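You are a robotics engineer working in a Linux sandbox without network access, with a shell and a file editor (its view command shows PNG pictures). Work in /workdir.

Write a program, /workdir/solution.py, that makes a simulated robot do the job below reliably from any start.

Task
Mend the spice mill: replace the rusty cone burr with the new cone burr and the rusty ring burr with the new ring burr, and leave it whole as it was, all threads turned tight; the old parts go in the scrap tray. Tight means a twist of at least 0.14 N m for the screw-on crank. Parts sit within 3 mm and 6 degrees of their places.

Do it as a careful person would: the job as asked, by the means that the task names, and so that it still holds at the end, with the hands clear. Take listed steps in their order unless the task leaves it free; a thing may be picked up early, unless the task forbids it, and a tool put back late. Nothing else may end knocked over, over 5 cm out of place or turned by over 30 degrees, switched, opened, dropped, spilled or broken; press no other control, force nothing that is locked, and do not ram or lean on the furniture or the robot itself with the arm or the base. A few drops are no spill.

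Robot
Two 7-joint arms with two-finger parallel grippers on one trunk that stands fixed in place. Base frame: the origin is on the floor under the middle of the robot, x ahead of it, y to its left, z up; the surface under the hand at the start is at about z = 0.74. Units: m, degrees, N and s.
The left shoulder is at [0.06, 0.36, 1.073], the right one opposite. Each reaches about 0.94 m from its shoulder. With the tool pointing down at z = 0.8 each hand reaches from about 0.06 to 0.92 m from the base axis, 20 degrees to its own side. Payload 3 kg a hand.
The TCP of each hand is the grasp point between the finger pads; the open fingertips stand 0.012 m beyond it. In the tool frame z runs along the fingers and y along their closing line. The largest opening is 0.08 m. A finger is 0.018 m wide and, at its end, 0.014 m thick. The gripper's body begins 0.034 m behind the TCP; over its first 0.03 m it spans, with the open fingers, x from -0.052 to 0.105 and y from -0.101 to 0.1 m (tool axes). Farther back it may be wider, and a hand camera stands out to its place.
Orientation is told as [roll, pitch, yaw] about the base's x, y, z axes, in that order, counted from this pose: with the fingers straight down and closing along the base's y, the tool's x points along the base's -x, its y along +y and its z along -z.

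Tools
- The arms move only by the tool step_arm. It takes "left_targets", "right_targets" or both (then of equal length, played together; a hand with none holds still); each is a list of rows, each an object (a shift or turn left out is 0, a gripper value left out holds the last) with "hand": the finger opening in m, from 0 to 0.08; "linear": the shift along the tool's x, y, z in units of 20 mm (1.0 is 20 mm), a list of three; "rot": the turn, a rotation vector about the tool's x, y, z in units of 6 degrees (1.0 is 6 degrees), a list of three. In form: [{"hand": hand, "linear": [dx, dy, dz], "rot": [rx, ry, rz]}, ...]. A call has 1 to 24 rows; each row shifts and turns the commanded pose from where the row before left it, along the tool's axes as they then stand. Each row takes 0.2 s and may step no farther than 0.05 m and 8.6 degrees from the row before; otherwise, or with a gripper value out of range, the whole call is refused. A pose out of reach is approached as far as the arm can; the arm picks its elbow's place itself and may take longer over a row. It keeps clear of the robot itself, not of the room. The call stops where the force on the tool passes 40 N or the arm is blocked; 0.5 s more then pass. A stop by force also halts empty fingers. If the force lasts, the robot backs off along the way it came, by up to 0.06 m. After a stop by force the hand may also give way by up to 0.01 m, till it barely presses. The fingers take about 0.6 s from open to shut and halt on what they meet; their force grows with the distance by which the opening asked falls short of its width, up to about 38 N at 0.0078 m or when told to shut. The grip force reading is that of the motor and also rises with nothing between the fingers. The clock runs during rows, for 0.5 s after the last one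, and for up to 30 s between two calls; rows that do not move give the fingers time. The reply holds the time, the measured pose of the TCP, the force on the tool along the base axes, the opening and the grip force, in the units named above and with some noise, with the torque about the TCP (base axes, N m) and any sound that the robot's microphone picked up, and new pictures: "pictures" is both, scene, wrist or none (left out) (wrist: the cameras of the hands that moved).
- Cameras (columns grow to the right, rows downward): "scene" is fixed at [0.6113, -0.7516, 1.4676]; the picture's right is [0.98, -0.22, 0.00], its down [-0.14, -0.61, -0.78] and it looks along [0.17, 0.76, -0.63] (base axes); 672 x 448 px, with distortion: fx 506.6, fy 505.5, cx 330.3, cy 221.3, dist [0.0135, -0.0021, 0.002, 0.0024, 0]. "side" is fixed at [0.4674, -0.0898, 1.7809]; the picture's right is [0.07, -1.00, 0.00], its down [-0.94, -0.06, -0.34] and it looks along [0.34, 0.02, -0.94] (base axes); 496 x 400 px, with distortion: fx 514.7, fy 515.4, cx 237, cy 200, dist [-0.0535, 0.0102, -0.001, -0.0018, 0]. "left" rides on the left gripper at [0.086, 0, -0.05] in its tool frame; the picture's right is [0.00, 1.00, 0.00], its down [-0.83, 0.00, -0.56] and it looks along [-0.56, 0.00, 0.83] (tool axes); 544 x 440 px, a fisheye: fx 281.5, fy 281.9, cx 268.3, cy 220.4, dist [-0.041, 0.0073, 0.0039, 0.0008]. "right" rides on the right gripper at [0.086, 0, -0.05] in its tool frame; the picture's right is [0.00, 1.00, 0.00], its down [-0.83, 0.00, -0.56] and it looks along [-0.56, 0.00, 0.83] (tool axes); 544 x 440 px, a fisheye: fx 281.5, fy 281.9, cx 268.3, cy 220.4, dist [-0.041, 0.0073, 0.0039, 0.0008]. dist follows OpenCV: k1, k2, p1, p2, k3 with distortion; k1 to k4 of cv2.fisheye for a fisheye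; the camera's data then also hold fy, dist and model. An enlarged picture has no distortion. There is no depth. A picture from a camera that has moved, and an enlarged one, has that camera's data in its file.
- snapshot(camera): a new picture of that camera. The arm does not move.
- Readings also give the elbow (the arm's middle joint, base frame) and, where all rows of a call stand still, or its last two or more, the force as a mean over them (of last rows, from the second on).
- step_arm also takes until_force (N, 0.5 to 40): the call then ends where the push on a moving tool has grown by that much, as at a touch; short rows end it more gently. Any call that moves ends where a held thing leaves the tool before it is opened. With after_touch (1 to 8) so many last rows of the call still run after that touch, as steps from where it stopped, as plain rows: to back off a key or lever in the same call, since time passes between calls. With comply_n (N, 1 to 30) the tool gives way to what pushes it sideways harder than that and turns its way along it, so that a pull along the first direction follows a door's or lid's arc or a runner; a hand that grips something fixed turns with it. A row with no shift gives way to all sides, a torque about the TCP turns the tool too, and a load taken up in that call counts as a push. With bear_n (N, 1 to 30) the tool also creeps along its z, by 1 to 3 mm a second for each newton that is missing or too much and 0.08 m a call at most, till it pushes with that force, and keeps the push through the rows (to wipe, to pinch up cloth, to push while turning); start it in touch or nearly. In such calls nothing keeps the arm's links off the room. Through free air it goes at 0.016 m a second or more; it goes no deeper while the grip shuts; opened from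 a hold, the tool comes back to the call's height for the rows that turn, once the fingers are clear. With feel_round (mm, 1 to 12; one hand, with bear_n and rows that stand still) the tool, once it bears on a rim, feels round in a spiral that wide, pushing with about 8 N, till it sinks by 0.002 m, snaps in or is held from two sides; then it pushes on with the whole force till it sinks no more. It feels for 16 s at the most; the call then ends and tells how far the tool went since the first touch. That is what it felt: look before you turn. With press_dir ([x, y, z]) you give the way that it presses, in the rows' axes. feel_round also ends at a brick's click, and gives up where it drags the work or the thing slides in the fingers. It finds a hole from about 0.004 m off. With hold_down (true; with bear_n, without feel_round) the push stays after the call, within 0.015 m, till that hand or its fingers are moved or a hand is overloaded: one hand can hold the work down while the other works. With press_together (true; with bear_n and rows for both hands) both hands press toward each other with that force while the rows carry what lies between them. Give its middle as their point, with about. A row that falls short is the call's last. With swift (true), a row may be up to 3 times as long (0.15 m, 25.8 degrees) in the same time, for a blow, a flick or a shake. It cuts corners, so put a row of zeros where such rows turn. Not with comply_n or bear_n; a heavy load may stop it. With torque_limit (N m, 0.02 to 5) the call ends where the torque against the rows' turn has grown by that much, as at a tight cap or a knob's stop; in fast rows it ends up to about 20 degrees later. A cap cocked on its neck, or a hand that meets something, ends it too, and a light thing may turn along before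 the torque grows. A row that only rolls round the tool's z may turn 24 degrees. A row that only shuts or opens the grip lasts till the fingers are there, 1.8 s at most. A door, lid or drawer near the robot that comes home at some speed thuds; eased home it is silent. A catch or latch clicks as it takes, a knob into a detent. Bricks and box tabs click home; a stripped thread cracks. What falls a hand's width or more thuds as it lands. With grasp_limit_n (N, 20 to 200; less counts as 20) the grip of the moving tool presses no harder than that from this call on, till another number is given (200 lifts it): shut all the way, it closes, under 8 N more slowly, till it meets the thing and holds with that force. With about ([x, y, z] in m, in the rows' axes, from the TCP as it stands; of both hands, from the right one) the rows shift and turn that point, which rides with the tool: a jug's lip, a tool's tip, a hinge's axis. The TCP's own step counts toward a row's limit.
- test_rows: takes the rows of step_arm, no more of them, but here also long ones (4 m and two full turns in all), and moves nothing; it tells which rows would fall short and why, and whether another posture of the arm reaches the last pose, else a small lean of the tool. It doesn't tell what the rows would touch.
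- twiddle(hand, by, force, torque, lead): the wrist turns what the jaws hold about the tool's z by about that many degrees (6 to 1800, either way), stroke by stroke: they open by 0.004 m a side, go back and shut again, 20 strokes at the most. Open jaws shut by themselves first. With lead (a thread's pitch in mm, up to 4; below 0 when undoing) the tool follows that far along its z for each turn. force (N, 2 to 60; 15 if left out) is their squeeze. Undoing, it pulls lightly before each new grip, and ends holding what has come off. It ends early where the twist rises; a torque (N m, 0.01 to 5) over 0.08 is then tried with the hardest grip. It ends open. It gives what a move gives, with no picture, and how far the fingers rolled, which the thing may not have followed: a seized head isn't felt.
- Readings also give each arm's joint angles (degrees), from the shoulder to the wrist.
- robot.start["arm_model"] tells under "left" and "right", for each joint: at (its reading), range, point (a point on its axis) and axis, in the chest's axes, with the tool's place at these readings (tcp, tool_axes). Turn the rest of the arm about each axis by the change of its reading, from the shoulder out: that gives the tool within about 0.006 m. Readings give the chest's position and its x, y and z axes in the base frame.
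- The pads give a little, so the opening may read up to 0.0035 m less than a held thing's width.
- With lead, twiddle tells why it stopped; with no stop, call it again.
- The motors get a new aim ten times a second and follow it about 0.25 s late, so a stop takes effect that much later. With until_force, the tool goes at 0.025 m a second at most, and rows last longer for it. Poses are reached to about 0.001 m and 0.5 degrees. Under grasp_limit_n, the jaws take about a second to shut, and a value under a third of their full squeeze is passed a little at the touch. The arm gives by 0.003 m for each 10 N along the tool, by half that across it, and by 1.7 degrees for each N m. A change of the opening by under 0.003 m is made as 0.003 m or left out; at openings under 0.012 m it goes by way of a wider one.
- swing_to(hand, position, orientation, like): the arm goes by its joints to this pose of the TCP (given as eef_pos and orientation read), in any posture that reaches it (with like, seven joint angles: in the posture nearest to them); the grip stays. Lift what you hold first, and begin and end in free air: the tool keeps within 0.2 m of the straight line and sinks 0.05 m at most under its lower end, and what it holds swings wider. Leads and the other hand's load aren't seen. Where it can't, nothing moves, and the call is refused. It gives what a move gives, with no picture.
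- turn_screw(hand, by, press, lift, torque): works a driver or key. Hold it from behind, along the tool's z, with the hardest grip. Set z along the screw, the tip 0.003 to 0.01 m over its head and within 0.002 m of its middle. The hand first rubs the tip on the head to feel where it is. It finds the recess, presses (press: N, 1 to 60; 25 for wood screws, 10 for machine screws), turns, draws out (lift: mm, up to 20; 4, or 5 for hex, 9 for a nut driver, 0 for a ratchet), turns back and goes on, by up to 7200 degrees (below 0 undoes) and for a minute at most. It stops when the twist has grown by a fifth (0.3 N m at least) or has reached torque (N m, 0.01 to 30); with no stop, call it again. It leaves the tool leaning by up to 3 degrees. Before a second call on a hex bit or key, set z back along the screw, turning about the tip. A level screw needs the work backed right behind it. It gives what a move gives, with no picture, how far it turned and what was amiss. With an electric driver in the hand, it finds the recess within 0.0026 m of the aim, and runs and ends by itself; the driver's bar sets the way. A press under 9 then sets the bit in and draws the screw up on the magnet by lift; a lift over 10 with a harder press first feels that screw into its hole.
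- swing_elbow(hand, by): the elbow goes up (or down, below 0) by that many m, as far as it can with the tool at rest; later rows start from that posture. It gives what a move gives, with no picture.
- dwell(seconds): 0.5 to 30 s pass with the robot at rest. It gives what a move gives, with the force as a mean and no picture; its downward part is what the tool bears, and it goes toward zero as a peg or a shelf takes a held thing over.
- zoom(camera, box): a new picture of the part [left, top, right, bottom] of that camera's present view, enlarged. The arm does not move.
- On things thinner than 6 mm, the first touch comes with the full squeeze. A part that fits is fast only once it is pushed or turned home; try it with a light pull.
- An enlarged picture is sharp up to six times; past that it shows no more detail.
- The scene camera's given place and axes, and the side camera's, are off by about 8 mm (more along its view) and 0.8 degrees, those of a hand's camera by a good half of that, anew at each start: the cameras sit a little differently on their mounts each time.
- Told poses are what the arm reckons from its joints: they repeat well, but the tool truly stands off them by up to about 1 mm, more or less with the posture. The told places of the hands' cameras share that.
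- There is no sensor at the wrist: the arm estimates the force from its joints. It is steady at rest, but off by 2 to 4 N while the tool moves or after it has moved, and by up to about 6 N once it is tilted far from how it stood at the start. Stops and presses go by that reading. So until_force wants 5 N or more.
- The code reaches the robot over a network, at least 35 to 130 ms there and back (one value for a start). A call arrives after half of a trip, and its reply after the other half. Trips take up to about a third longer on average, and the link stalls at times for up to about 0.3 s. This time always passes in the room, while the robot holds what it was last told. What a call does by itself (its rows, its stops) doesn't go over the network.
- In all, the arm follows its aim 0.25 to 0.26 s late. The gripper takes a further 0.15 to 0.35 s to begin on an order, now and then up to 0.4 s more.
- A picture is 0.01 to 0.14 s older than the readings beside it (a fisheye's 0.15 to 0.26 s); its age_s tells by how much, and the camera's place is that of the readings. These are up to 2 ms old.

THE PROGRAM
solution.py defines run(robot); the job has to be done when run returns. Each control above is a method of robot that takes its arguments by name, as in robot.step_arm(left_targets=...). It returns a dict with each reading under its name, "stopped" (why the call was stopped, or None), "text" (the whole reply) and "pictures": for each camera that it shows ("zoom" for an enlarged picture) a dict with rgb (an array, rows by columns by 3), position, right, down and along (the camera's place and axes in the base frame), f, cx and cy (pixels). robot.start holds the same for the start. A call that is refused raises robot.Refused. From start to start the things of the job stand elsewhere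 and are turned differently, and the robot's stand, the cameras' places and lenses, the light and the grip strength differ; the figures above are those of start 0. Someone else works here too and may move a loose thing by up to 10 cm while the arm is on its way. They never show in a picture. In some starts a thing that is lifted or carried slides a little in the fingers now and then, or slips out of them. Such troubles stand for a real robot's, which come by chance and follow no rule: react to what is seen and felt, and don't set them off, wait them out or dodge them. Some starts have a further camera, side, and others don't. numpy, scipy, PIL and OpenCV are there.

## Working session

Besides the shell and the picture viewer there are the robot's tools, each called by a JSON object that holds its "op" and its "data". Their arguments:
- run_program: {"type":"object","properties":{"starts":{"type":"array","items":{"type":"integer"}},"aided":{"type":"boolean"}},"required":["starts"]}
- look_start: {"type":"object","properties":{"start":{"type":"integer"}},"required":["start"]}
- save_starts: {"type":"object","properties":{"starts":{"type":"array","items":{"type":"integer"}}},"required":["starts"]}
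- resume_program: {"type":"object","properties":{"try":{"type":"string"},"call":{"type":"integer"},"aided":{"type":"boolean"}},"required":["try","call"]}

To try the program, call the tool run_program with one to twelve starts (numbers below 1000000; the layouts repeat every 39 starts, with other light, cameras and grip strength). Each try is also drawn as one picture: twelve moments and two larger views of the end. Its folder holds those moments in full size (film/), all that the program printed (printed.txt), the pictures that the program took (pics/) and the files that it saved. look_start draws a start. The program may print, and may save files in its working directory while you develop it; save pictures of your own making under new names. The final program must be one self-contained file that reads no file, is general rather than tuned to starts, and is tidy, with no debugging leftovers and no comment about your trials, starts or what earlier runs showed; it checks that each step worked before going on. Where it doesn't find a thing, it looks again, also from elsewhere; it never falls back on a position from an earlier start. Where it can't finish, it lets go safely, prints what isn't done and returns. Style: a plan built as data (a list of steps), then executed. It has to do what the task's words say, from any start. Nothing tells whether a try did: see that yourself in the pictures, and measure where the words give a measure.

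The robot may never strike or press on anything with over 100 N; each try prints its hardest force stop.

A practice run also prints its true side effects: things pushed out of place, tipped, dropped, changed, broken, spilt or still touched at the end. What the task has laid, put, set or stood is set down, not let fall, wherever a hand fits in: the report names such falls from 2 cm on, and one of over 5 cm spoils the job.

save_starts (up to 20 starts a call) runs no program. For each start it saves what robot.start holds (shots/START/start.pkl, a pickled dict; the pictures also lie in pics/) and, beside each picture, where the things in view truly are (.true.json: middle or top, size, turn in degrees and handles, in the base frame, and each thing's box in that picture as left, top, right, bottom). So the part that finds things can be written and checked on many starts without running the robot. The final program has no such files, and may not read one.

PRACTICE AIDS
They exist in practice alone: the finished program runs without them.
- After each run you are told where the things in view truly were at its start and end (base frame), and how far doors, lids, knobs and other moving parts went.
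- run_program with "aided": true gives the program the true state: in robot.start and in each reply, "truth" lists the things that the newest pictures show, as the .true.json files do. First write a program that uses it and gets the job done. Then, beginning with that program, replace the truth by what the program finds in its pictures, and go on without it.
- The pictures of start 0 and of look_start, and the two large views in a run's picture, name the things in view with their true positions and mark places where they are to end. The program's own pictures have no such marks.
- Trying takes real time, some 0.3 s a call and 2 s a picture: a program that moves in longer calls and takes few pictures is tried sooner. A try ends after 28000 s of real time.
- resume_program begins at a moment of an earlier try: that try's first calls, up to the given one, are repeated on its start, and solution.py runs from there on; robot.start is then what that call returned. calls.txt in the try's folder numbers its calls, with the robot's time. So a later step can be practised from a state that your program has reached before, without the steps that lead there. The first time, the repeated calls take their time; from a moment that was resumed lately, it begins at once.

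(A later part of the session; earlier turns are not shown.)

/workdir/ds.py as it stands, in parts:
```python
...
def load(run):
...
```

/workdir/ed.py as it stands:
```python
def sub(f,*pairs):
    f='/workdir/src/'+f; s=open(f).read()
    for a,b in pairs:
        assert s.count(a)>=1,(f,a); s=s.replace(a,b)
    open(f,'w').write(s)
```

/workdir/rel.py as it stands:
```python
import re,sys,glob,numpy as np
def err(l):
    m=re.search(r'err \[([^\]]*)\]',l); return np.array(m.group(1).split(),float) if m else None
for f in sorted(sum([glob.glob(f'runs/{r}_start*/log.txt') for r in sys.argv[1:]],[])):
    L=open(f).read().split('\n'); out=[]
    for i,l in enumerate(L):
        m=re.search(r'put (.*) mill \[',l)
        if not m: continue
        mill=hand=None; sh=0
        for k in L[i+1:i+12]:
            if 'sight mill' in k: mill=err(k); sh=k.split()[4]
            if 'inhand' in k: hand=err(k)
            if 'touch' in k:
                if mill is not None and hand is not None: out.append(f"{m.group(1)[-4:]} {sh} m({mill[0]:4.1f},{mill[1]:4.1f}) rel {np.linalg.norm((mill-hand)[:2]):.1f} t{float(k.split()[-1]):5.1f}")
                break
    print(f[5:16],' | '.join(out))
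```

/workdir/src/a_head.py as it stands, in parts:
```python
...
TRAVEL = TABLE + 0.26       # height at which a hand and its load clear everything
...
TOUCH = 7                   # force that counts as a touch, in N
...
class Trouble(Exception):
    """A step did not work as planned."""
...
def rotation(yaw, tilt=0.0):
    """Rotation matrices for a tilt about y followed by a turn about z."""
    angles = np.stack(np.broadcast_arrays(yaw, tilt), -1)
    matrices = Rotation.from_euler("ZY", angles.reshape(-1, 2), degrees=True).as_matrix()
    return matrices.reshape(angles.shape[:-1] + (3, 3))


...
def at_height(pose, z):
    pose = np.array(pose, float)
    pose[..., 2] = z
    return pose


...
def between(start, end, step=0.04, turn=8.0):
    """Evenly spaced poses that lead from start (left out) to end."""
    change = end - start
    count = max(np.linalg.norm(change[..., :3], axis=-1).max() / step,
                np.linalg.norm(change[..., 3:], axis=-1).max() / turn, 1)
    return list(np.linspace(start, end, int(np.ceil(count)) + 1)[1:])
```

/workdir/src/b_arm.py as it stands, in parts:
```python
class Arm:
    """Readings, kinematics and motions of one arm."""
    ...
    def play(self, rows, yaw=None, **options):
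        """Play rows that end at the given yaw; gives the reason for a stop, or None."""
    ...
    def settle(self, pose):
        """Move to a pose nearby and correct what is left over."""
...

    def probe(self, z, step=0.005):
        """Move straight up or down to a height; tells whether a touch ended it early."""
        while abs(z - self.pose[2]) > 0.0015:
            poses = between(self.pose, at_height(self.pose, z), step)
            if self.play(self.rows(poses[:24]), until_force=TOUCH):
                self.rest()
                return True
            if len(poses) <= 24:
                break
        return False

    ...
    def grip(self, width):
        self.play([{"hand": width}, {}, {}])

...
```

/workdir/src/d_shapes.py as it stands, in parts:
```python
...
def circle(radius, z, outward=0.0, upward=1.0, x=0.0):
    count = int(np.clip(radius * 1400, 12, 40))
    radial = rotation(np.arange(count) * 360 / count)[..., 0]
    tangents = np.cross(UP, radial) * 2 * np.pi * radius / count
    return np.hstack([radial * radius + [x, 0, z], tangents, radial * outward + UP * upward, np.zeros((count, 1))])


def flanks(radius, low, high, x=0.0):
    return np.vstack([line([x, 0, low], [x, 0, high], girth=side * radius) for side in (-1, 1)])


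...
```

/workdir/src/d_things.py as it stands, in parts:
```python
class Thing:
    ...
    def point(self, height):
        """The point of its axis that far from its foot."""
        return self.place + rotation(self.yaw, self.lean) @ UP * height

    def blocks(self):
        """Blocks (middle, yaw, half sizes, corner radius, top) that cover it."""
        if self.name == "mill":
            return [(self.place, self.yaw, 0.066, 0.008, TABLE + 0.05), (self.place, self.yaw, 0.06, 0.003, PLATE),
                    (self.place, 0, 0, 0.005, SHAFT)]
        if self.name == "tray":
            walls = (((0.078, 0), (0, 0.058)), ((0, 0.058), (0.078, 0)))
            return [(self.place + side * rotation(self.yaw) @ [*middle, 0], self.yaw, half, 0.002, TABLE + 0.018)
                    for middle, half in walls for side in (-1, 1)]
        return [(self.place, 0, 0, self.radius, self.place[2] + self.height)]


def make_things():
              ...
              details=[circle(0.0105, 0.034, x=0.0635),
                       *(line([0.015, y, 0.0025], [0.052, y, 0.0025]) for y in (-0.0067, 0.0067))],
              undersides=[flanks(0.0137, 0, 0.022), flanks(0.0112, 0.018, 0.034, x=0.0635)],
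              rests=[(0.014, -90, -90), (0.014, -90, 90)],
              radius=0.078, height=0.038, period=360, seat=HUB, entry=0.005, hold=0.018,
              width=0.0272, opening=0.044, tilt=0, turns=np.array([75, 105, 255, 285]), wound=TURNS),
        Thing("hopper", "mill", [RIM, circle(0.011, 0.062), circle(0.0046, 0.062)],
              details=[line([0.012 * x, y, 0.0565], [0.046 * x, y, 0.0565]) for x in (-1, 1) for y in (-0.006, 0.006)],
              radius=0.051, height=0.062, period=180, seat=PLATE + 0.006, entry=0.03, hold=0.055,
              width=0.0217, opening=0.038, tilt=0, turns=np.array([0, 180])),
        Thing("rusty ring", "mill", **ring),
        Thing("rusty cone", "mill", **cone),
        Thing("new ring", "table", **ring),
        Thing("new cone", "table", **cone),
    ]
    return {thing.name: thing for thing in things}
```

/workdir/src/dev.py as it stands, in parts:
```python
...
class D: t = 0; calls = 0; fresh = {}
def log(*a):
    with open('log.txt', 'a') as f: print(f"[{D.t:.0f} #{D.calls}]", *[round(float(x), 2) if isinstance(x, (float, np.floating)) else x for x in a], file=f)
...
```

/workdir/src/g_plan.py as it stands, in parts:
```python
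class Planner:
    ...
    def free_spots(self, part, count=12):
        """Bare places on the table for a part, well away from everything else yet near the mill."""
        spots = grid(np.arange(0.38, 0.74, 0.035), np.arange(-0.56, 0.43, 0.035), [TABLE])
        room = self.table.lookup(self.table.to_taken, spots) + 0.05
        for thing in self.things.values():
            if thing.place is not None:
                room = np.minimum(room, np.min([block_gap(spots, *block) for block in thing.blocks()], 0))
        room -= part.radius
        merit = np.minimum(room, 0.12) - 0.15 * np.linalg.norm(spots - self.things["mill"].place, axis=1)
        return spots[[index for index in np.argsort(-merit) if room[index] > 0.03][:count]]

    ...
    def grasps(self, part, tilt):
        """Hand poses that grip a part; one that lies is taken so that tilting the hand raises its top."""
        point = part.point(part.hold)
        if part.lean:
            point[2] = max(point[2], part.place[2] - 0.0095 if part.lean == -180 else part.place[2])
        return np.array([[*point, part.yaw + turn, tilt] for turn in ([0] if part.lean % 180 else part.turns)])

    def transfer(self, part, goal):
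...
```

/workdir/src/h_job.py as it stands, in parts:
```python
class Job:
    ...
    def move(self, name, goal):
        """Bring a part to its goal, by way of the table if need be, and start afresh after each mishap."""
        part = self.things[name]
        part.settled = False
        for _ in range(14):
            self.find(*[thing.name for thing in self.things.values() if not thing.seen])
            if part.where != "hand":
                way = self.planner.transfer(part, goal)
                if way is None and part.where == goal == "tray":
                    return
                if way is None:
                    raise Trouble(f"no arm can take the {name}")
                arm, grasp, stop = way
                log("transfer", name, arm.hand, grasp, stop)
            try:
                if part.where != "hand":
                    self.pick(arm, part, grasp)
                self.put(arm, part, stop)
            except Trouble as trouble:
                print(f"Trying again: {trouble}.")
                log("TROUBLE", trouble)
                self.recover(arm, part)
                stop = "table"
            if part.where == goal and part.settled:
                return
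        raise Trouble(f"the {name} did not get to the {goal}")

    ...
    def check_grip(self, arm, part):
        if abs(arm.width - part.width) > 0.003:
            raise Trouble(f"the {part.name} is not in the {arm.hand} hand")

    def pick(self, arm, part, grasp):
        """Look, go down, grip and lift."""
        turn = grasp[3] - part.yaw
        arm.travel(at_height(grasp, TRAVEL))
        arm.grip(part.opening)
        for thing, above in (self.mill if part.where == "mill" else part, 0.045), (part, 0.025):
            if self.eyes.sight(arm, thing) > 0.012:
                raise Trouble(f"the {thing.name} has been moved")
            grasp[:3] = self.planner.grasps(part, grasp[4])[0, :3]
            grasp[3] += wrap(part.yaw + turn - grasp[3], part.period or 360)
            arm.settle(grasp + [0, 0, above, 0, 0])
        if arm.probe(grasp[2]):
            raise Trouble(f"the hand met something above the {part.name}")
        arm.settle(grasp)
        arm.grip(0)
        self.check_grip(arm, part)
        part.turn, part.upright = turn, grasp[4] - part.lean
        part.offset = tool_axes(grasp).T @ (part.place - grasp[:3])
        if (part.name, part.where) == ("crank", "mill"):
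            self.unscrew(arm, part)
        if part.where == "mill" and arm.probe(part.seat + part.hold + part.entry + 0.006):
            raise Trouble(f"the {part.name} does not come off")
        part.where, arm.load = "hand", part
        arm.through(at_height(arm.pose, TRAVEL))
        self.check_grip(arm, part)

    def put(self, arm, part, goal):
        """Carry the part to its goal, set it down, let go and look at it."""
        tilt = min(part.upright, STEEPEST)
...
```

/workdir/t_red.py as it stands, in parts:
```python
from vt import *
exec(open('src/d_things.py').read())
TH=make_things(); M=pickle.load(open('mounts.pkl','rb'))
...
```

View /workdir/m1.png

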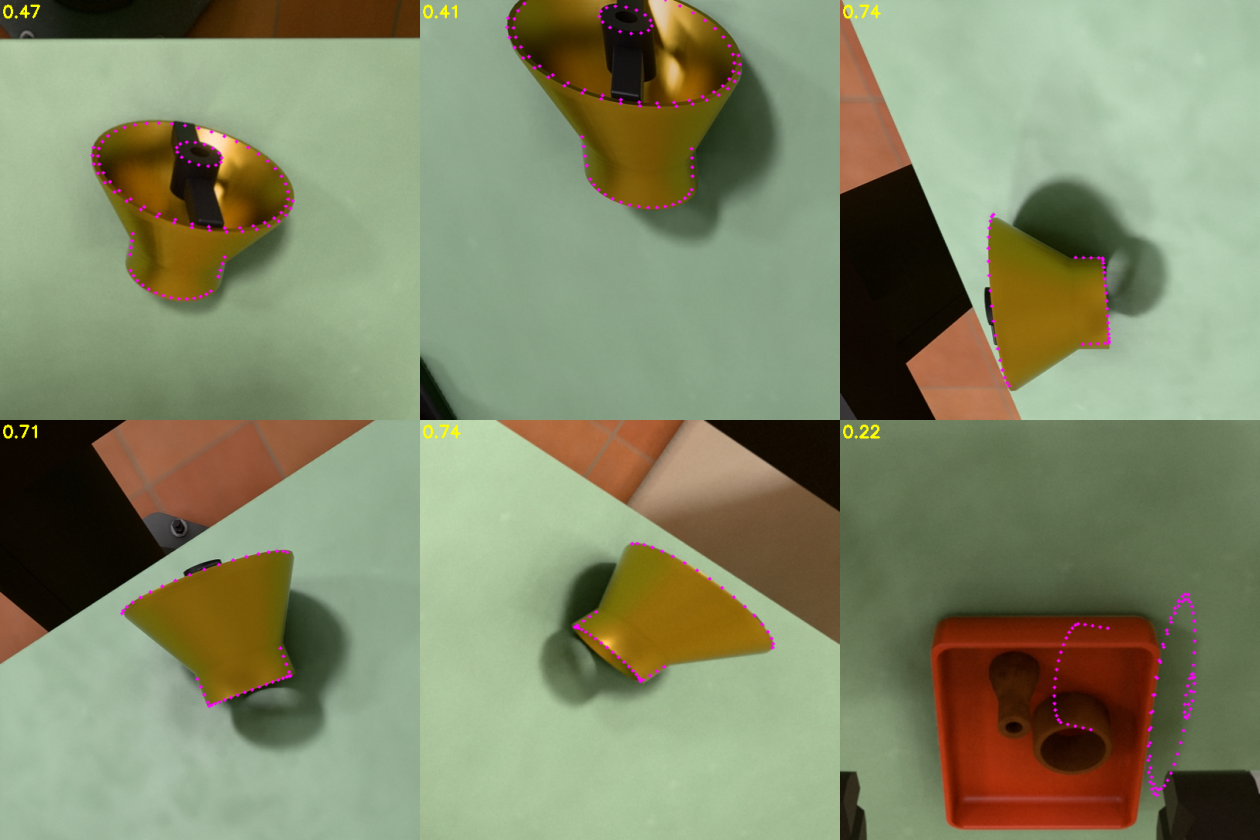

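```bash
cd /workdir && python3 - <<'E'
from ed import sub
sub('d_things.py',("""              radius=0.051, height=0.062, period=180,""","""              fallen_outline=np.vstack([circle(0.0499, 0.0544, 1, 0.6), circle(0.0265, 0, 1, -0.3), circle(0.011, 0.062),
                                        flanks(0.0265, 0, 0.017)]), rests=[(0.0244, -67, 0)],
              radius=0.051, height=0.062, period=180,"""),
("""    def blocks(self):""","""    def too_wide(self):
        \"\"\"Whether it lies so that the jaws cannot take it.\"\"\"
        return self.name == "hopper" and self.lean != 0

    def blocks(self):"""))
sub('g_plan.py',("""        point = part.point(part.hold)
        if part.lean:
""","""        point = part.point(part.hold)
        if part.too_wide():
            return np.array([[*at_height(part.point(0.068), point[2] + 0.041), part.yaw + turn, 0] for turn in (0, 180)])
        if part.lean:
"""),
("""        merit = np.minimum(room, 0.12) - 0.15 *""","""        merit = np.minimum(room, 0.12) + np.minimum(spots[:, 0] - 0.48, 0) - 0.15 *"""))
sub('h_job.py',("""                if part.where != "hand":
                    self.pick(arm, part, grasp)
                self.put(arm, part, stop)
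""","""                if part.where != "hand":
                    self.reach(arm, part, grasp)
                    if part.too_wide():
                        self.tip_up(arm, part)
                        continue
                    self.pick(arm, part, grasp)
                self.put(arm, part, stop)
"""),
('''    def pick(self, arm, part, grasp):
        """Look, go down, grip and lift."""
''','''    def reach(self, arm, part, grasp):
        """Go over a part, correct the grasp by sight, and go down to it."""
'''),
("""        arm.settle(grasp)
        arm.grip(0)
        self.check_grip(arm, part)
        part.turn, part.upright = turn, grasp[4] - part.lean
""",'''        arm.settle(grasp)

    def tip_up(self, arm, hopper):
        """Push the top of the lying hopper's rim until it tips onto its foot."""
        end = arm.pose + [*rotation(hopper.yaw)[:, 0] * 0.09, 0, 0]
        arm.play(arm.rows(between(arm.pose, end, 0.005) + [end] * 4))
        arm.through(at_height(arm.pose, TRAVEL))
        hopper.seen = False

    def pick(self, arm, part, grasp):
        """Grip a part, free it from the mill if it is there, and lift it."""
        arm.grip(0)
        self.check_grip(arm, part)
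        part.turn, part.upright = grasp[3] - part.yaw, grasp[4] - part.lean
'''),
("arm.probe(part.seat + part.hold + part.entry + 0.006)","arm.probe(part.seat + part.hold + part.entry + 0.006, force=2 * TOUCH)"))
sub('b_arm.py',("def probe(self, z, step=0.005):","def probe(self, z, step=0.005, force=TOUCH):"),("until_force=TOUCH","until_force=force"))
E
cat > src/dev_drop.py <<'E'
DROP = dict(p=0.2, most=4, which=None)
_through = Arm.through
def through(self, *ends):
    if not hasattr(D, 'rng'): D.rng = np.random.default_rng(int(abs(self.first_view.rgb.astype(int).sum())) % 100000 + SEED); D.drops = 0; D.last = None
    far = np.linalg.norm((ends[-1] - self.pose)[:3]) > 0.08
    if self.load and far and D.drops < DROP['most'] and D.last != self.load.name and D.rng.random() < DROP['p'] and (DROP['which'] is None or self.load.name in DROP['which']):
        poses = [self.pose]
        for end in ends: poses += between(poses[-1], end, 0.025, 6)
        poses = poses[1:]
        k = int(D.rng.integers(0, min(len(poses), 20)))
        rows = self.rows((poses + poses[-1:] * 3)[:k + 3]); rows[k]['hand'] = self.width + 0.008
        self.play(rows); self.grip(0); D.drops += 1; D.last = self.load.name if not DROP['which'] else None
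        log('DROP', self.load.name, self.pose)
        raise Trouble('dropped')
    return _through(self, *ends)
Arm.through = through
SEED = 0
E
./mk
```

```text
1121 ../solution.py
```

{"op": "run_program", "data": {"starts": [2,6,7,8,9,10,11,12], "aided": true}}

```text
start 2: the program ran to its end; ended at 835 s after 535 calls; force stops 0; side effects: none; picture: runs/021_start2/film.png
truly, at the start (base frame, m): spice mill middle [0.556, -0.112, 0.824], turned -80.0 degrees; new cone burr middle [0.738, -0.172, 0.761], turned 80.0 degrees; new ring burr middle [0.437, -0.256, 0.752], turned 108.0 degrees; hopper middle [0.559, -0.112, 0.865], turned -80.0 degrees; screw-on crank middle [0.589, -0.106, 0.915], turned -80.0 degrees; rusty cone burr middle [0.559, -0.112, 0.849], turned -80.0 degrees; rusty ring burr middle [0.559, -0.112, 0.84], turned -80.0 degrees; scrap top [0.675, 0.12, 0.744], turned -90.0 degrees
truly, at the end (base frame, m): spice mill middle [0.556, -0.112, 0.824], turned -80.0 degrees; new cone burr middle [0.559, -0.112, 0.849], turned 80.0 degrees; new ring burr middle [0.558, -0.112, 0.84], turned 119.0 degrees; hopper middle [0.558, -0.112, 0.865], turned -80.0 degrees; screw-on crank middle [0.588, -0.104, 0.916], turned -75.0 degrees; rusty cone burr middle [0.631, 0.102, 0.765], turned 116.0 degrees; rusty ring burr middle [0.679, 0.136, 0.756], turned -20.0 degrees; scrap top [0.675, 0.12, 0.744], turned -90.0 degrees
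Trying again: the new ring is not where it was.
Trying again: the left arm was stopped: stopped in row 4 (left hand): the held thing left the tool; the commanded pose is now the measured one.
The mill is mended.

start 6: the program crashed; ended at 399 s after 276 calls; force stops 0; side effects: none; picture: runs/021_start6/film.png
truly, at the start (base frame, m): spice mill middle [0.726, -0.084, 0.824], turned -84.0 degrees; new cone burr middle [0.597, -0.133, 0.761], turned 43.0 degrees; new ring burr middle [0.606, -0.23, 0.752], turned -78.0 degrees; hopper middle [0.729, -0.084, 0.865], turned -84.0 degrees; screw-on crank middle [0.759, -0.081, 0.915], turned -84.0 degrees; rusty cone burr middle [0.729, -0.084, 0.849], turned -84.0 degrees; rusty ring burr middle [0.729, -0.084, 0.84], turned -84.0 degrees; scrap top [0.725, 0.17, 0.744], turned -90.0 degrees
truly, at the end (base frame, m): spice mill middle [0.726, -0.084, 0.824], turned -84.0 degrees; new cone burr middle [0.597, -0.133, 0.761], turned 43.0 degrees; new ring burr middle [0.606, -0.23, 0.752], turned -78.0 degrees; hopper middle [0.484, -0.454, 0.771], turned 121.0 degrees; screw-on crank middle [0.739, -0.449, 0.759], turned -165.0 degrees; rusty cone burr middle [0.729, -0.083, 0.849], turned -84.0 degrees; rusty ring burr middle [0.726, 0.187, 0.756], turned -88.0 degrees; scrap top [0.726, 0.17, 0.744], turned -90.0 degrees; leaflet middle [1.018, -0.172, 0.873], turned -86.0 degrees; scrap tray middle [0.726, 0.17, 0.752], turned -90.0 degrees
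Trying again: the right arm was stopped: stopped in row 3 (right hand): the held thing left the tool; the commanded pose is now the measured one.
Trying again: the rusty cone is not where it was.
Traceback (most recent call last):
  File "solution.py", line 1121, in run
    _run(Spy(robot))
    ~~~~^^^^^^^^^^^^
  File "solution.py", line 1079, in run
    getattr(job, action)(*arguments)
    ~~~~~~~~~~~~~~~~~~~~^^^^^^^^^^^^
  File "solution.py", line 881, in move
    self.find(*[thing.name for thing in self.things.values() if not thing.seen])
    ~~~~~~~~~^^^^^^^^^^^^^^^^^^^^^^^^^^^^^^^^^^^^^^^^^^^^^^^^^^^^^^^^^^^^^^^^^^^
  File "solution.py", line 839, in find
    if not any(self.eyes.find(arm, self.things[name]) for arm in self.lookouts(self.things[name])):
           ~~~^^^^^^^^^^^^^^^^^^^^^^^^^^^^^^^^^^^^^^^^^^^^^^^^^^^^^^^^^^^^^^^^^^^^^^^^^^^^^^^^^^^^
  File "solution.py", line 839, in <genexpr>
    if not any(self.eyes.find(arm, self.things[name]) for arm in self.lookouts(self.things[name])):
               ~~~~~~~~~~~~~~^^^^^^^^^^^^^^^^^^^^^^^^
  File "solution.py", line 623, in find
    log("find", thing.name, where, place, [round(float(s), 2) for _, s in fits[1:]], pose, *truth(thing, pose))
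                                                                                            ~~~~~^^^^^^^^^^^^^
  File "solution.py", line 1118, in truth
    return 'err', (pose[:3] - [*c[:2], t['foot_top_z'][0]]) * 1e3, 'tilt', t['tilt']
                   ~~~~^^^^
TypeError: 'NoneType' object is not subscriptable

start 7: the program ran to its end; ended at 746 s after 476 calls; force stops 0; side effects: none; picture: runs/021_start7/film.png
truly, at the start (base frame, m): spice mill middle [0.732, -0.063, 0.824], turned -133.0 degrees; new cone burr middle [0.56, -0.385, 0.761], turned -102.0 degrees; new ring burr middle [0.634, -0.268, 0.752], turned 50.0 degrees; hopper middle [0.734, -0.065, 0.865], turned -133.0 degrees; screw-on crank middle [0.756, -0.086, 0.915], turned -133.0 degrees; rusty cone burr middle [0.734, -0.065, 0.849], turned -133.0 degrees; rusty ring burr middle [0.734, -0.065, 0.84], turned -133.0 degrees; scrap top [0.675, 0.17, 0.744], turned -90.0 degrees; scrap tray middle [0.675, 0.17, 0.752], turned -90.0 degrees
truly, at the end (base frame, m): spice mill middle [0.732, -0.063, 0.824], turned -133.0 degrees; new cone burr middle [0.734, -0.065, 0.849], turned -163.0 degrees; new ring burr middle [0.734, -0.066, 0.84], turned 49.0 degrees; hopper middle [0.734, -0.065, 0.865], turned -134.0 degrees; screw-on crank middle [0.758, -0.084, 0.916], turned -128.0 degrees; rusty cone burr middle [0.635, 0.151, 0.765], turned 18.0 degrees; rusty ring burr middle [0.675, 0.19, 0.756], turned -133.0 degrees; scrap top [0.675, 0.17, 0.744], turned -90.0 degrees
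Trying again: the right arm was stopped: stopped in row 4 (right hand): the held thing left the tool; the commanded pose is now the measured one.
The mill is mended.

start 8: the program ran to its end; ended at 734 s after 494 calls; force stops 1, the hardest at 40 N; side effects: none; picture: runs/021_start8/film.png
truly, at the start (base frame, m): spice mill middle [0.62, -0.058, 0.824], turned -103.0 degrees; new cone burr middle [0.745, -0.002, 0.761], turned -82.0 degrees; new ring burr middle [0.587, -0.221, 0.752], turned -161.0 degrees; hopper middle [0.623, -0.059, 0.865], turned -103.0 degrees; screw-on crank middle [0.653, -0.066, 0.915], turned -103.0 degrees; rusty cone burr middle [0.623, -0.059, 0.849], turned -103.0 degrees; rusty ring burr middle [0.623, -0.059, 0.84], turned -103.0 degrees; scrap top [0.675, 0.22, 0.744], turned -90.0 degrees
truly, at the end (base frame, m): spice mill middle [0.62, -0.058, 0.824], turned -103.0 degrees; new cone burr middle [0.622, -0.059, 0.849], turned -77.0 degrees; new ring burr middle [0.623, -0.059, 0.84], turned -171.0 degrees; hopper middle [0.623, -0.058, 0.865], turned -103.0 degrees; screw-on crank middle [0.653, -0.065, 0.916], turned -102.0 degrees; rusty cone burr middle [0.635, 0.201, 0.765], turned 86.0 degrees; rusty ring burr middle [0.675, 0.237, 0.756], turned -63.0 degrees; scrap top [0.675, 0.22, 0.744], turned -90.0 degrees
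Trying again: the new cone is not where it was.
The mill is mended.

start 9: the program ran to its end; ended at 726 s after 481 calls; force stops 0; side effects: none; picture: runs/021_start9/film.png
truly, at the start (base frame, m): spice mill middle [0.606, -0.019, 0.824], turned -106.0 degrees; new cone burr middle [0.617, -0.194, 0.761], turned -132.0 degrees; new ring burr middle [0.471, -0.143, 0.752], turned 120.0 degrees; hopper middle [0.609, -0.019, 0.865], turned -106.0 degrees; screw-on crank middle [0.638, -0.028, 0.915], turned -106.0 degrees; rusty cone burr middle [0.609, -0.019, 0.849], turned -106.0 degrees; rusty ring burr middle [0.609, -0.019, 0.84], turned -106.0 degrees; scrap top [0.675, 0.22, 0.744], turned -90.0 degrees; scrap tray middle [0.675, 0.22, 0.752], turned -90.0 degrees
truly, at the end (base frame, m): spice mill middle [0.607, -0.018, 0.824], turned -106.0 degrees; new cone burr middle [0.61, -0.02, 0.849], turned -123.0 degrees; new ring burr middle [0.61, -0.019, 0.84], turned 119.0 degrees; hopper middle [0.61, -0.019, 0.865], turned -107.0 degrees; screw-on crank middle [0.639, -0.028, 0.916], turned -106.0 degrees; rusty cone burr middle [0.634, 0.202, 0.765], turned 97.0 degrees; rusty ring burr middle [0.675, 0.238, 0.756], turned -56.0 degrees; scrap top [0.675, 0.22, 0.744], turned -90.0 degrees
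Trying again: the hopper is not in the right hand.
Trying again: the hopper is not where it was.
The mill is mended.

start 10: the program ran to its end; ended at 742 s after 452 calls; force stops 0; side effects: none; picture: runs/021_start10/film.png
truly, at the start (base frame, m): spice mill middle [0.791, -0.113, 0.824], turned -21.0 degrees; new cone burr middle [0.523, -0.11, 0.761], turned 156.0 degrees; new ring burr middle [0.629, -0.353, 0.752], turned -133.0 degrees; hopper middle [0.792, -0.11, 0.865], turned -21.0 degrees; screw-on crank middle [0.803, -0.082, 0.915], turned -21.0 degrees; rusty cone burr middle [0.792, -0.11, 0.849], turned -21.0 degrees; rusty ring burr middle [0.792, -0.11, 0.84], turned -21.0 degrees; scrap top [0.725, 0.17, 0.744], turned -90.0 degrees
truly, at the end (base frame, m): spice mill middle [0.791, -0.112, 0.824], turned -21.0 degrees; new cone burr middle [0.793, -0.109, 0.849], turned -173.0 degrees; new ring burr middle [0.793, -0.11, 0.84], turned -63.0 degrees; hopper middle [0.793, -0.109, 0.865], turned -22.0 degrees; screw-on crank middle [0.804, -0.082, 0.915], turned -22.0 degrees; rusty cone burr middle [0.687, 0.187, 0.765], turned -36.0 degrees; rusty ring burr middle [0.726, 0.153, 0.756], turned 69.0 degrees; scrap top [0.725, 0.17, 0.744], turned -90.0 degrees
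Trying again: the new cone is not where it was.
The mill is mended.

start 11: the program ran to its end; ended at 767 s after 476 calls; force stops 0; side effects: none; picture: runs/021_start11/film.png
truly, at the start (base frame, m): spice mill middle [0.532, 0.027, 0.824], turned -138.0 degrees; new cone burr middle [0.579, -0.119, 0.761], turned -67.0 degrees; new ring burr middle [0.478, -0.266, 0.752], turned 7.0 degrees; hopper middle [0.534, 0.025, 0.865], turned -138.0 degrees; screw-on crank middle [0.555, 0.002, 0.915], turned -138.0 degrees; rusty cone burr middle [0.534, 0.025, 0.849], turned -138.0 degrees; rusty ring burr middle [0.534, 0.025, 0.84], turned -138.0 degrees; scrap top [0.575, 0.27, 0.744], turned -90.0 degrees
truly, at the end (base frame, m): spice mill middle [0.533, 0.027, 0.824], turned -138.0 degrees; new cone burr middle [0.535, 0.025, 0.849], turned -96.0 degrees; new ring burr middle [0.535, 0.025, 0.84], turned 9.0 degrees; hopper middle [0.535, 0.026, 0.865], turned -138.0 degrees; screw-on crank middle [0.556, 0.004, 0.916], turned -135.0 degrees; rusty cone burr middle [0.615, 0.253, 0.765], turned -179.0 degrees; rusty ring burr middle [0.576, 0.287, 0.756], turned -58.0 degrees; scrap top [0.575, 0.27, 0.744], turned -90.0 degrees; scrap tray middle [0.575, 0.27, 0.752], turned -90.0 degrees
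The mill is mended.

start 12: the program ran to its end; ended at 709 s after 445 calls; force stops 0; side effects: none; picture: runs/021_start12/film.png
truly, at the start (base frame, m): spice mill middle [0.588, 0.016, 0.824], turned -93.0 degrees; new cone burr middle [0.561, -0.196, 0.761], turned 177.0 degrees; new ring burr middle [0.705, -0.119, 0.752], turned -79.0 degrees; hopper middle [0.591, 0.016, 0.865], turned -93.0 degrees; screw-on crank middle [0.621, 0.014, 0.915], turned -93.0 degrees; rusty cone burr middle [0.591, 0.016, 0.849], turned -93.0 degrees; rusty ring burr middle [0.591, 0.016, 0.84], turned -93.0 degrees; scrap top [0.725, 0.27, 0.744], turned -90.0 degrees
truly, at the end (base frame, m): spice mill middle [0.588, 0.016, 0.824], turned -93.0 degrees; new cone burr middle [0.591, 0.015, 0.849], turned 157.0 degrees; new ring burr middle [0.591, 0.016, 0.84], turned -83.0 degrees; hopper middle [0.591, 0.016, 0.865], turned -92.0 degrees; screw-on crank middle [0.621, 0.009, 0.916], turned -102.0 degrees; rusty cone burr middle [0.684, 0.288, 0.765], turned -113.0 degrees; rusty ring burr middle [0.726, 0.252, 0.756], turned 1.0 degrees; scrap top [0.725, 0.27, 0.744], turned -90.0 degrees
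The mill is mended.
```

```bash
cd /workdir; python3 rel.py 021; for s in 2 6 7 8 9 10 11 12; do echo == $s; grep -E -B1 -A2 "TROUBLE|STOP|HEARD|feel" runs/021_start$s/log.txt | cut -c1-190; done
```

```text
021_start10 cone 0.58 m(-0.0,-0.3) rel 1.0 t -0.3 | ring 0.5 m( 0.5,-0.0) rel 0.7 t  0.1 | pper 0.5 m( 0.5,-0.1) rel 0.7 t  0.4 | rank 0.68 m( 1.1, 0.6) rel 1.8 t  2.4
021_start11 cone 0.49 m( 1.4, 0.1) rel 0.8 t -0.5 | ring 0.45 m( 1.4, 0.6) rel 1.6 t  3.7 | pper 0.54 m( 1.3,-0.1) rel 0.8 t  0.7 | rank 0.7 m( 1.7, 0.6) rel 1.0 t  1.5
021_start12 cone 0.52 m(-0.4,-0.5) rel 1.8 t -0.8 | ring 0.5 m(-0.4,-0.4) rel 1.0 t  0.3 | pper 0.51 m(-0.9,-0.3) rel 0.3 t -0.2 | rank 0.72 m(-0.8,-0.2) rel 1.0 t  3.8
021_start2/ cone 0.48 m( 0.6,-1.1) rel 0.8 t  0.4 | ring 0.39 m( 0.4,-0.6) rel 0.1 t  0.5 | pper 0.54 m(-1.0, 0.4) rel 0.8 t -0.4 | pper 0.55 m(-0.8, 0.5) rel 0.6 t -0.1 | pper 0.56 m(-1.2, 0.7) rel 1.3 t  0.0 | rank 0.64 m( 0.1,-0.9) rel 1.0 t  1.7
021_start6/ 
021_start7/ cone 0.49 m(-0.7,-0.4) rel 0.8 t  1.1 | ring 0.5 m(-1.0,-1.1) rel 2.2 t  0.5 | pper 0.44 m(-1.1,-0.3) rel 0.2 t -0.2 | rank 0.66 m(-0.6, 0.7) rel 2.2 t  1.7
021_start8/ cone 0.41 m( 0.4,-0.9) rel 0.7 t  0.8 | ring 0.53 m(-0.5,-0.7) rel 1.5 t  0.7 | pper 0.54 m(-0.1,-0.2) rel 1.1 t -0.5 | pper 0.53 m(-0.1,-0.2) rel 0.5 t -1.0 | rank 0.7 m(-0.4, 0.0) rel 2.4 t  1.1
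021_start9/ cone 0.53 m( 0.9,-0.7) rel 1.4 t -0.1 | ring 0.49 m( 1.2,-0.4) rel 0.9 t  0.3 | pper 0.55 m( 1.3,-0.2) rel 0.5 t -0.1 | rank 0.65 m( 2.1,-0.4) rel 1.2 t  1.3
== 2
[426 #260] sight new ring 0.07 [  4.419 -13.397   0.      0.      0.      0.   ] err [-44.087  17.619   0.   ] tilt 0
[426 #260] TROUBLE the new ring is not where it was
[431 #265] red new ring 0.09 0.13
[431 #265] find new ring mill [ 0.56  -0.113  0.828] [0.13] [ 0.557 -0.118  0.828  0.     0.     0.   ] err [ 71.337 169.79   88.   ] tilt 0
--
[533 #317] put hopper mill [  0.559  -0.112   0.889 -79.276   0.   ]
[534 #318] STOP step_arm stopped in row 4 (left hand): the held thing left the tool; the commanded pose is now the 
[534 #318] HEARD heard: thud
[534 #318] TROUBLE the left arm was stopped: stopped in row 4 (left hand): the held thing left the tool; the commanded pose is now the measured one
[538 #323] find hopper table [0.554 0.304 0.74 ] [0.87] [ 0.554  0.303  0.74  -3.697  0.     0.   ] err [-1.177  0.515  0.   ] tilt 0
[538 #323] transfer hopper left [ 0.554  0.303  0.795 -3.697  0.   ] mill
== 6
[270 #171] inhand hopper 0.63 [ 1.131  0.419 -0.113] -0.51 w 0.02 err [ 0.124 -0.08  -0.113] tilt 0
[271 #172] STOP step_arm stopped in row 3 (right hand): the held thing left the tool; the commanded pose is now the
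[271 #172] TROUBLE the right arm was stopped: stopped in row 3 (right hand): the held thing left the tool; the commanded pose is now the measured one
[276 #177] find hopper table [0.482 0.032 0.74 ] [0.83] [   0.486    0.035    0.74  -170.036    0.       0.   ] err [ 0.868 -0.315  0.   ] tilt 0
[276 #177] transfer hopper right [  0.486   0.035   0.795 189.964   0.   ] table
--
[394 #247] sight rusty cone 0.0 [0.197 0.523 0.    0.    0.    0.   ] err [ 0.124 -1.103  0.   ] tilt 0
[394 #247] TROUBLE the rusty cone is not where it was
[398 #252] find mill table [ 0.734 -0.08   0.74 ] [0.76] [ 0.729 -0.085  0.74   5.447  0.     0.   ] err [-0.124 -1.009  0.   ] tilt 0
[398 #254] red rusty cone 0.31 0.78
== 7
[523 #319] sight crank 0.62 [ 1.551  0.436  0.    -1.091  0.     0.   ] err [0.38  0.881 0.   ] tilt 0
[530 #324] STOP step_arm stopped in row 4 (right hand): the held thing left the tool; the commanded pose is now the
[530 #324] TROUBLE the right arm was stopped: stopped in row 4 (right hand): the held thing left the tool; the commanded pose is now the measured one
[534 #329] find crank table [ 0.738 -0.54   0.74 ] [0.3, 0.68] [  0.732  -0.515   0.754  27.131 -90.    -90.   ] truth [0.729, -0.552, 0.753] 90 116.0
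[534 #329] transfer crank right [  0.716  -0.523   0.754  27.131 -22.   ] table
== 8
[395 #251] sight new cone 0.15 [12.276  1.568  0.     0.     0.     0.   ] err [  7.991 -80.598   0.   ] tilt 0
[395 #251] TROUBLE the new cone is not where it was
[400 #256] red new cone 0.05 0.72
[400 #256] find new cone table [0.754 0.076 0.74 ] [0.72] [0.749 0.079 0.74  0.    0.    0.   ] err [ 0.066 -0.973  0.   ] tilt 0
--
[538 #343] touch True -0.53
[539 #344] STOP step_arm stopped in row 1 (right hand): the force on the tool passed its limit at 40 N (the reading
[540 #346] sight hopper 0.64 [-0.785 -0.903  0.     6.809  0.     0.   ] err [ 0.019 -0.812  0.   ] tilt 0
[540 #346] settled False 1.2 6.96
== 9
[501 #315] sight hopper 0.81 [-1.965  0.644  0.     0.198  0.     0.   ] err [ 56.612 -38.102   0.   ] tilt 0
[510 #321] TROUBLE the hopper is not in the right hand
[515 #324] transfer hopper right [ 0.729 -0.313  0.795  0.703  0.   ] mill
[518 #327] sight hopper 0.05 [16.8   15.885  0.    26.347  0.     0.   ] err [ 91.412 -34.217   0.   ] tilt 0
[518 #327] TROUBLE the hopper is not where it was
[521 #332] find hopper table [ 0.67  -0.264  0.74 ] [0.84] [ 0.655 -0.263  0.74   1.134  0.     0.   ] err [0.751 0.053 0.   ] tilt 0
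[521 #332] transfer hopper right [ 0.655 -0.263  0.795  1.134  0.   ] mill
== 10
[401 #230] sight new cone 0.02 [16.093  9.938  0.     0.     0.     0.   ] err [-55.456  -4.953   0.   ] tilt 0
[401 #230] TROUBLE the new cone is not where it was
[406 #235] red new cone -0.21 0.15
[406 #235] red new cone -0.17 0.31
--
[598 #350] touch True 2.41
[602 #351] STOP step_arm stopped in row 3 (right hand): it sank and bears again, or is held from two sides; the com
[602 #351] feel 2.41 [-0.533 -0.855]
[605 #352] stroke 0.58 [  0.793  -0.11    0.922 -66.4    -0.2  ] None
[616 #357] stroke 1.09 [ 0.791 -0.11   0.92  19.3    0.   ] stopped in row 10 (right hand): the torque grew by the amoun
== 11
[528 #316] touch True 3.69
[533 #317] STOP step_arm stopped in row 3 (right hand): it sank and bears again, or is held from two sides; the com
[533 #317] feel 0.3 [-0.966 -1.408]
[536 #320] red new ring 0.05 0.8
[536 #320] sight new ring 0.8 [-0.627 -1.323  0.     0.     0.     0.   ] err [0.823 0.003 0.   ] tilt 0
== 12
[572 #347] touch True 3.78
[578 #348] STOP step_arm stopped in row 3 (right hand): it sank and bears again, or is held from two sides; the com
[578 #348] feel 1.08 [-0.03  -1.503]
[580 #349] stroke 0.42 [  0.59    0.016   0.922 -47.9     0.3  ] None
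[593 #356] stroke 0.68 [  0.59    0.016   0.92  126.9    -0.3  ] stopped in row 5 (right hand): the torque grew by the amount
```

```bash
cd /workdir && cat runs/02[01]_*/log.txt | awk '$3=="red" && $7>0.4 {k=FILENAME $4" "$5; print $4,$5,$6}' | sort | awk '{k=$1" "$2; a[k]=a[k]" "$3} END{for(k in a) print k":"a[k]}' | cut -c1-700; sed -n '/533 #317/,/transfer crank/p' runs/021_start2/log.txt | cut -c1-170; echo; grep -B8 -A12 "539 #344" runs/021_start8/log.txt | cut -c1-250
```

```text
new cone: -0.0 -0.01 -0.01 -0.01 -0.02 -0.02 -0.02 -0.02 -0.04 -0.06 -0.06 -0.08 -0.09 -0.09 -0.13 -0.15 -0.18 0.0 0.01 0.01 0.01 0.01 0.02 0.02 0.02 0.02 0.02 0.02 0.03 0.03 0.03 0.04 0.04 0.04 0.04 0.04 0.04 0.04 0.04 0.05 0.05 0.05 0.05 0.05 0.05 0.06 0.06 0.06 0.06 0.06 0.06 0.06 0.07 0.07 0.07 0.07 0.07 0.07 0.13 0.14
new ring: -0.01 -0.01 -0.01 -0.01 -0.02 -0.02 -0.02 -0.03 -0.05 -0.05 -0.06 -0.08 -0.08 -0.09 -0.1 -0.12 -0.13 0.0 0.01 0.01 0.01 0.01 0.02 0.02 0.02 0.02 0.03 0.04 0.04 0.04 0.04 0.05 0.05 0.05 0.05 0.05 0.05 0.05 0.05 0.05 0.05 0.05 0.05 0.05 0.06 0.06 0.06 0.06 0.06 0.06 0.07 0.07 0.08 0.08 0.08 0.08 0.09 0.09
rusty cone: 0.31 0.32 0.48 0.48 0.49 0.5 0.5 0.5 0.51 0.52 0.52 0.52 0.55 0.55 0.55 0.55 0.56 0.56 0.56 0.59 0.6 0.6 0.62 0.62 0.63 0.63 0.64 0.67 0.7
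rusty ring: 0.36 0.43 0.5 0.5 0.51 0.52 0.52 0.52 0.53 0.54 0.55 0.55 0.57 0.57 0.58 0.59 0.59 0.59 0.59 0.6 0.61 0.61 0.61 0.61 0.63 0.64 0.64 0.65
[533 #317] put hopper mill [  0.559  -0.112   0.889 -79.276   0.   ]
[534 #318] STOP step_arm stopped in row 4 (left hand): the held thing left the tool; the commanded pose is now the 
[534 #318] HEARD heard: thud
[534 #318] TROUBLE the left arm was stopped: stopped in row 4 (left hand): the held thing left the tool; the commanded pose is now the measured one
[538 #323] find hopper table [0.554 0.304 0.74 ] [0.87] [ 0.554  0.303  0.74  -3.697  0.     0.   ] err [-1.177  0.515  0.   ] tilt 0
[538 #323] transfer hopper left [ 0.554  0.303  0.795 -3.697  0.   ] mill
[542 #326] sight hopper 0.86 [ 0.14  -0.056  0.     0.     0.     0.   ] err [-1.037  0.459  0.   ] tilt 0
[547 #330] sight hopper 0.74 [0.765 0.149 0.    0.043 0.    0.   ] err [-0.273  0.608  0.   ] tilt 0
[560 #339] put hopper mill [  0.559  -0.112   0.889 -79.276   0.   ]
[564 #341] sight mill 0.54 [-1.411  0.924  0.    -0.996  0.     0.   ] err [-1.027  0.353  0.   ] tilt 0
[564 #342] inhand hopper 0.51 [ 0.171  0.136 -2.259] -0.16 w 0.02 err [0.258 0.746 0.442] tilt 0
[572 #344] inhand hopper 0.6 [-0.161  0.377 -2.255] 0.21 w 0.02 err [-0.245  0.337  0.145] tilt 0
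[579 #348] touch True -0.36
[582 #351] sight hopper 0.74 [0.156 0.177 0.    4.219 0.    0.   ] err [0.083 1.051 0.   ] tilt 0
[582 #351] settled False 0.24 5.19
[583 #352] transfer hopper left [  0.558  -0.111   0.889 -75.081   0.   ] mill
[586 #355] sight mill 0.68 [0.    0.436 0.    0.483 0.    0.   ] err [-1.027  0.789  0.   ] tilt 0
[590 #357] sight hopper 0.71 [ 0.177 -0.233  0.    -0.116  0.     0.   ] err [0.105 1.077 0.   ] tilt 0
[602 #365] put hopper mill [  0.558  -0.111   0.889 -79.789   0.   ]
[604 #367] sight mill 0.55 [ 0.177 -0.295  0.     0.06   0.     0.   ] err [-0.85   0.494  0.   ] tilt 0
[604 #368] inhand hopper 0.5 [-0.262 -0.13  -2.197] 0.48 w 0.02 err [-0.086  0.932  0.703] tilt 0
[613 #372] inhand hopper 0.58 [-0.114  0.263 -2.362] 0.39 w 0.02 err [-0.257  0.665  0.838] tilt 0
[619 #375] touch True -0.06
[622 #378] sight hopper 0.73 [-0.084  0.24   0.     4.7    0.     0.   ] err [0.021 1.254 0.   ] tilt 0
[622 #378] settled False 0.25 4.63
[624 #379] transfer hopper left [  0.558  -0.111   0.889 -75.1     0.   ] mill
[627 #382] sight mill 0.68 [-0.084  0.436  0.    -0.124  0.     0.   ] err [-0.934  0.93   0.   ] tilt 0
[633 #386] sight hopper 0.68 [ 0.084 -0.581  0.    -0.483  0.     0.   ] err [0.105 0.87  0.   ] tilt 0
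[648 #396] put hopper mill [  0.558  -0.111   0.889 -79.853   0.   ]
[649 #398] sight mill 0.56 [-0.295 -0.212  0.     0.189  0.     0.   ] err [-1.229  0.719  0.   ] tilt 0
[649 #399] inhand hopper 0.48 [ 0.625 -0.093  0.236] -0.6 w 0.02 err [-0.379 -0.047  0.436] tilt 1
[658 #402] inhand hopper 0.51 [-0.155  0.062  0.232] 0.42 w 0.02 err [0.03  0.984 0.132] tilt 0
[664 #405] touch True 0.03
[667 #408] sight hopper 0.67 [ 0.305  0.056  0.    -0.129  0.     0.   ] err [0.03  1.296 0.   ] tilt 0
[667 #408] settled True 0.31 -0.36
[673 #412] transfer crank right [ 0.626 -0.385  0.758 29.232  0.   ] mill

[494 #317] transfer hopper right [ 0.484 -0.56   0.795  0.077  0.   ] mill
[500 #320] sight hopper 0.83 [ 1.692  0.295  0.    -0.138  0.     0.   ] err [ 0.021 -0.113  0.   ] tilt 0
[502 #322] sight hopper 0.61 [-1.364  0.516  0.     0.099  0.     0.   ] err [-1.343  0.403  0.   ] tilt 0
[515 #331] put hopper mill [ 0.622 -0.059  0.889 77.141  0.   ]
[521 #333] sight mill 0.54 [ 0.343  0.471  0.    -0.194  0.     0.   ] err [-0.12  -0.234  0.   ] tilt 0
[521 #334] inhand hopper 0.47 [ 0.148 -0.226 -0.911] -0.62 w 0.02 err [-0.231 -0.603 -0.211] tilt 1
[530 #338] inhand hopper 0.47 [-0.634 -0.369 -0.624] -0.19 w 0.02 err [ 0.125 -1.31   0.176] tilt 1
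[538 #343] touch True -0.53
[539 #344] STOP step_arm stopped in row 1 (right hand): the force on the tool passed its limit at 40 N (the reading
[540 #346] sight hopper 0.64 [-0.785 -0.903  0.     6.809  0.     0.   ] err [ 0.019 -0.812  0.   ] tilt 0
[540 #346] settled False 1.2 6.96
[542 #347] transfer hopper right [ 0.622 -0.06   0.889 83.909  0.   ] mill
[545 #350] sight mill 0.64 [-0.644 -0.555  0.     0.235  0.     0.   ] err [-0.764 -0.789  0.   ] tilt 0
[549 #352] sight hopper 0.65 [ 0.056 -0.333  0.     0.201  0.     0.   ] err [ 0.216 -0.797  0.   ] tilt 0
[561 #360] put hopper mill [ 0.622 -0.059  0.889 77.183  0.   ]
[563 #362] sight mill 0.53 [ 0.644  0.572  0.    -0.145  0.     0.   ] err [-0.12  -0.217  0.   ] tilt 0
[563 #363] inhand hopper 0.54 [ 0.442 -0.156 -0.197] -0.35 w 0.02 err [-0.351 -0.703 -0.597] tilt 0
[572 #367] inhand hopper 0.51 [ 0.465 -0.249 -0.259] -0.42 w 0.02 err [-0.155 -0.702 -0.659] tilt 0
[579 #371] touch True -0.96
[582 #374] sight hopper 0.57 [-0.581 -0.259  0.    -0.068  0.     0.   ] err [-0.778 -1.151  0.   ] tilt 0
[582 #374] settled True 0.64 0.19
```

```bash
cd /workdir && cat src/x_tight.py src/x_undo.py; for r in 015 016 017; do tail -45 runs/${r}_start5/log.txt 2>/dev/null | cut -c1-150; tail -30 runs/${r}_start5/printed.txt | cut -c1-150; done | head -120
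```

```text
np.set_printoptions(precision=4, suppress=True)
def run(robot):
    hand='right'
    Arm.__init__.__globals__['View']=lambda *a:None
    st=dict(robot.start); st.setdefault('pictures',{}); 
    import pickle
    s0=pickle.load(open('/workdir/shots/5/start.pkl','rb'))
    for k in ('arm_model','pictures'):
        st[k]=s0[k]
    class R:
        start=st
        def __getattr__(s,n): return getattr(robot,n)
    arm=Arm(R(),hand)
    def tr():
        r=robot.zoom(camera=hand,box=[150,100,400,350]); return {t['name'][:6]:t['yaw'] for t in r['truth'] if t['name'] in('hopper','screw-on crank','spice mill')}
    hub=arm.pose.copy()
    for k in range(5):
        y=arm.pose[3]; t0=arm.twist
        stop=arm.roll(-240,PITCH,per_row=10 if k>=1 else 24,torque_limit=0.25)
        t1=arm.twist; arm.rest()
        print(k,round(arm.pose[3]-y,1),t0,t1,arm.twist,(stop or '')[:70],tr())
        if stop:
            for lim in (0.15,0.15):
                y=arm.pose[3]; stop=arm.roll(-30,0,per_row=2,torque_limit=lim); t1=arm.twist; arm.rest()
                print(' again',round(arm.pose[3]-y,1),t1,arm.twist,(stop or '')[:70],tr())
            arm.grip(0.044); print(arm.twist,tr()); break
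        p=arm.pose+[0,0,0,240,0]; p[:2]=hub[:2]
        arm.grip(0.044); arm.roll(240); arm.settle(p); arm.grip(0)
np.set_printoptions(precision=4, suppress=True)
def run(robot):
    hand='right'
    Arm.__init__.__globals__['View']=lambda *a:None
    st=dict(robot.start); st.setdefault('pictures',{}); 
    import pickle
    s0=pickle.load(open('/workdir/shots/5/start.pkl','rb'))
    for k in ('arm_model','pictures'):
        st[k]=s0[k]
    class R:
        start=st
        def __getattr__(s,n): return getattr(robot,n)
    arm=Arm(R(),hand)
    def tr():
        r=robot.zoom(camera=hand,box=[150,100,400,350]); return {t['name'][:6]:t['yaw'] for t in r['truth'] if t['name'] in('hopper','screw-on crank','spice mill')}
    print(tr())
    for lim in (0.1,0.15,0.2,0.25,0.3,0.35,0.4):
        y=arm.pose[3]; t0=arm.twist; stop=arm.roll(6,0,per_row=0.25,torque_limit=lim); t1=arm.twist
        print(lim,round(arm.pose[3]-y,1),t0,t1,(stop or '')[:18],tr()['screw-'])
        if not stop: break
        arm.grip(0.044); arm.roll(y-arm.pose[3]+0.01); arm.grip(0)
    for lim in (0.05,0.1):
        y=arm.pose[3]; stop=arm.roll(6,0,per_row=0.25,torque_limit=lim); print('free',lim,round(arm.pose[3]-y,1),arm.twist)
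0 -240.0 0.01 -0.1 -0.1  {'spice ': -94.0, 'hopper': -94.0, 'screw-': -127.0}
1 -240.1 0.01 -0.05 -0.05  {'spice ': -94.0, 'hopper': -94.0, 'screw-': -7.0}
2 -90.3 0.03 -0.13 -0.16 stopped in row 10 (right hand): the torque grew by the amount asked; t {'spice ': -94.0, 'hopper': -94.0, 'screw-': -96.0}
 again -0.3 -0.2 -0.19 stopped in row 2 (right hand): the torque grew by the amount asked; th {'spice ': -94.0, 'hopper': -94.0, 'screw-': -96.0}
 again -0.2 -0.04 -0.05 stopped in row 2 (right hand): the torque grew by the amount asked; th {'spice ': -94.0, 'hopper': -94.0, 'screw-': -96.0}
-0.04 {'spice ': -94.0, 'hopper': -94.0, 'screw-': -96.0}
{'spice ': -94.0, 'hopper': -94.0, 'screw-': -96.0}
0.1 0.1 -0.16 -0.08 stopped in row 3 ( -96.0
0.15 0.1 -0.05 -0.1 stopped in row 4 ( -96.0
0.2 0.1 -0.06 -0.09 stopped in row 4 ( -96.0
0.25 0.1 -0.07 -0.11 stopped in row 4 ( -95.0
0.3 5.3 -0.07 -0.19  -90.0
free 0.05 6.5 -0.16
free 0.1 6.0 -0.06
{'spice ': -94.0, 'hopper': -94.0, 'screw-': -94.0}
0.1 0.1 0.0 0.02 stopped in row 3 ( -94.0
0.15 0.1 0.02 -0.01 stopped in row 4 ( -94.0
0.2 0.0 0.01 -0.02 stopped in row 4 ( -94.0
0.25 0.7 0.01 -0.05 stopped in row 4 ( -93.0
0.3 5.8 0.02 -0.2  -87.0
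free 0.05 5.9 -0.17
free 0.1 6.0 -0.07
```

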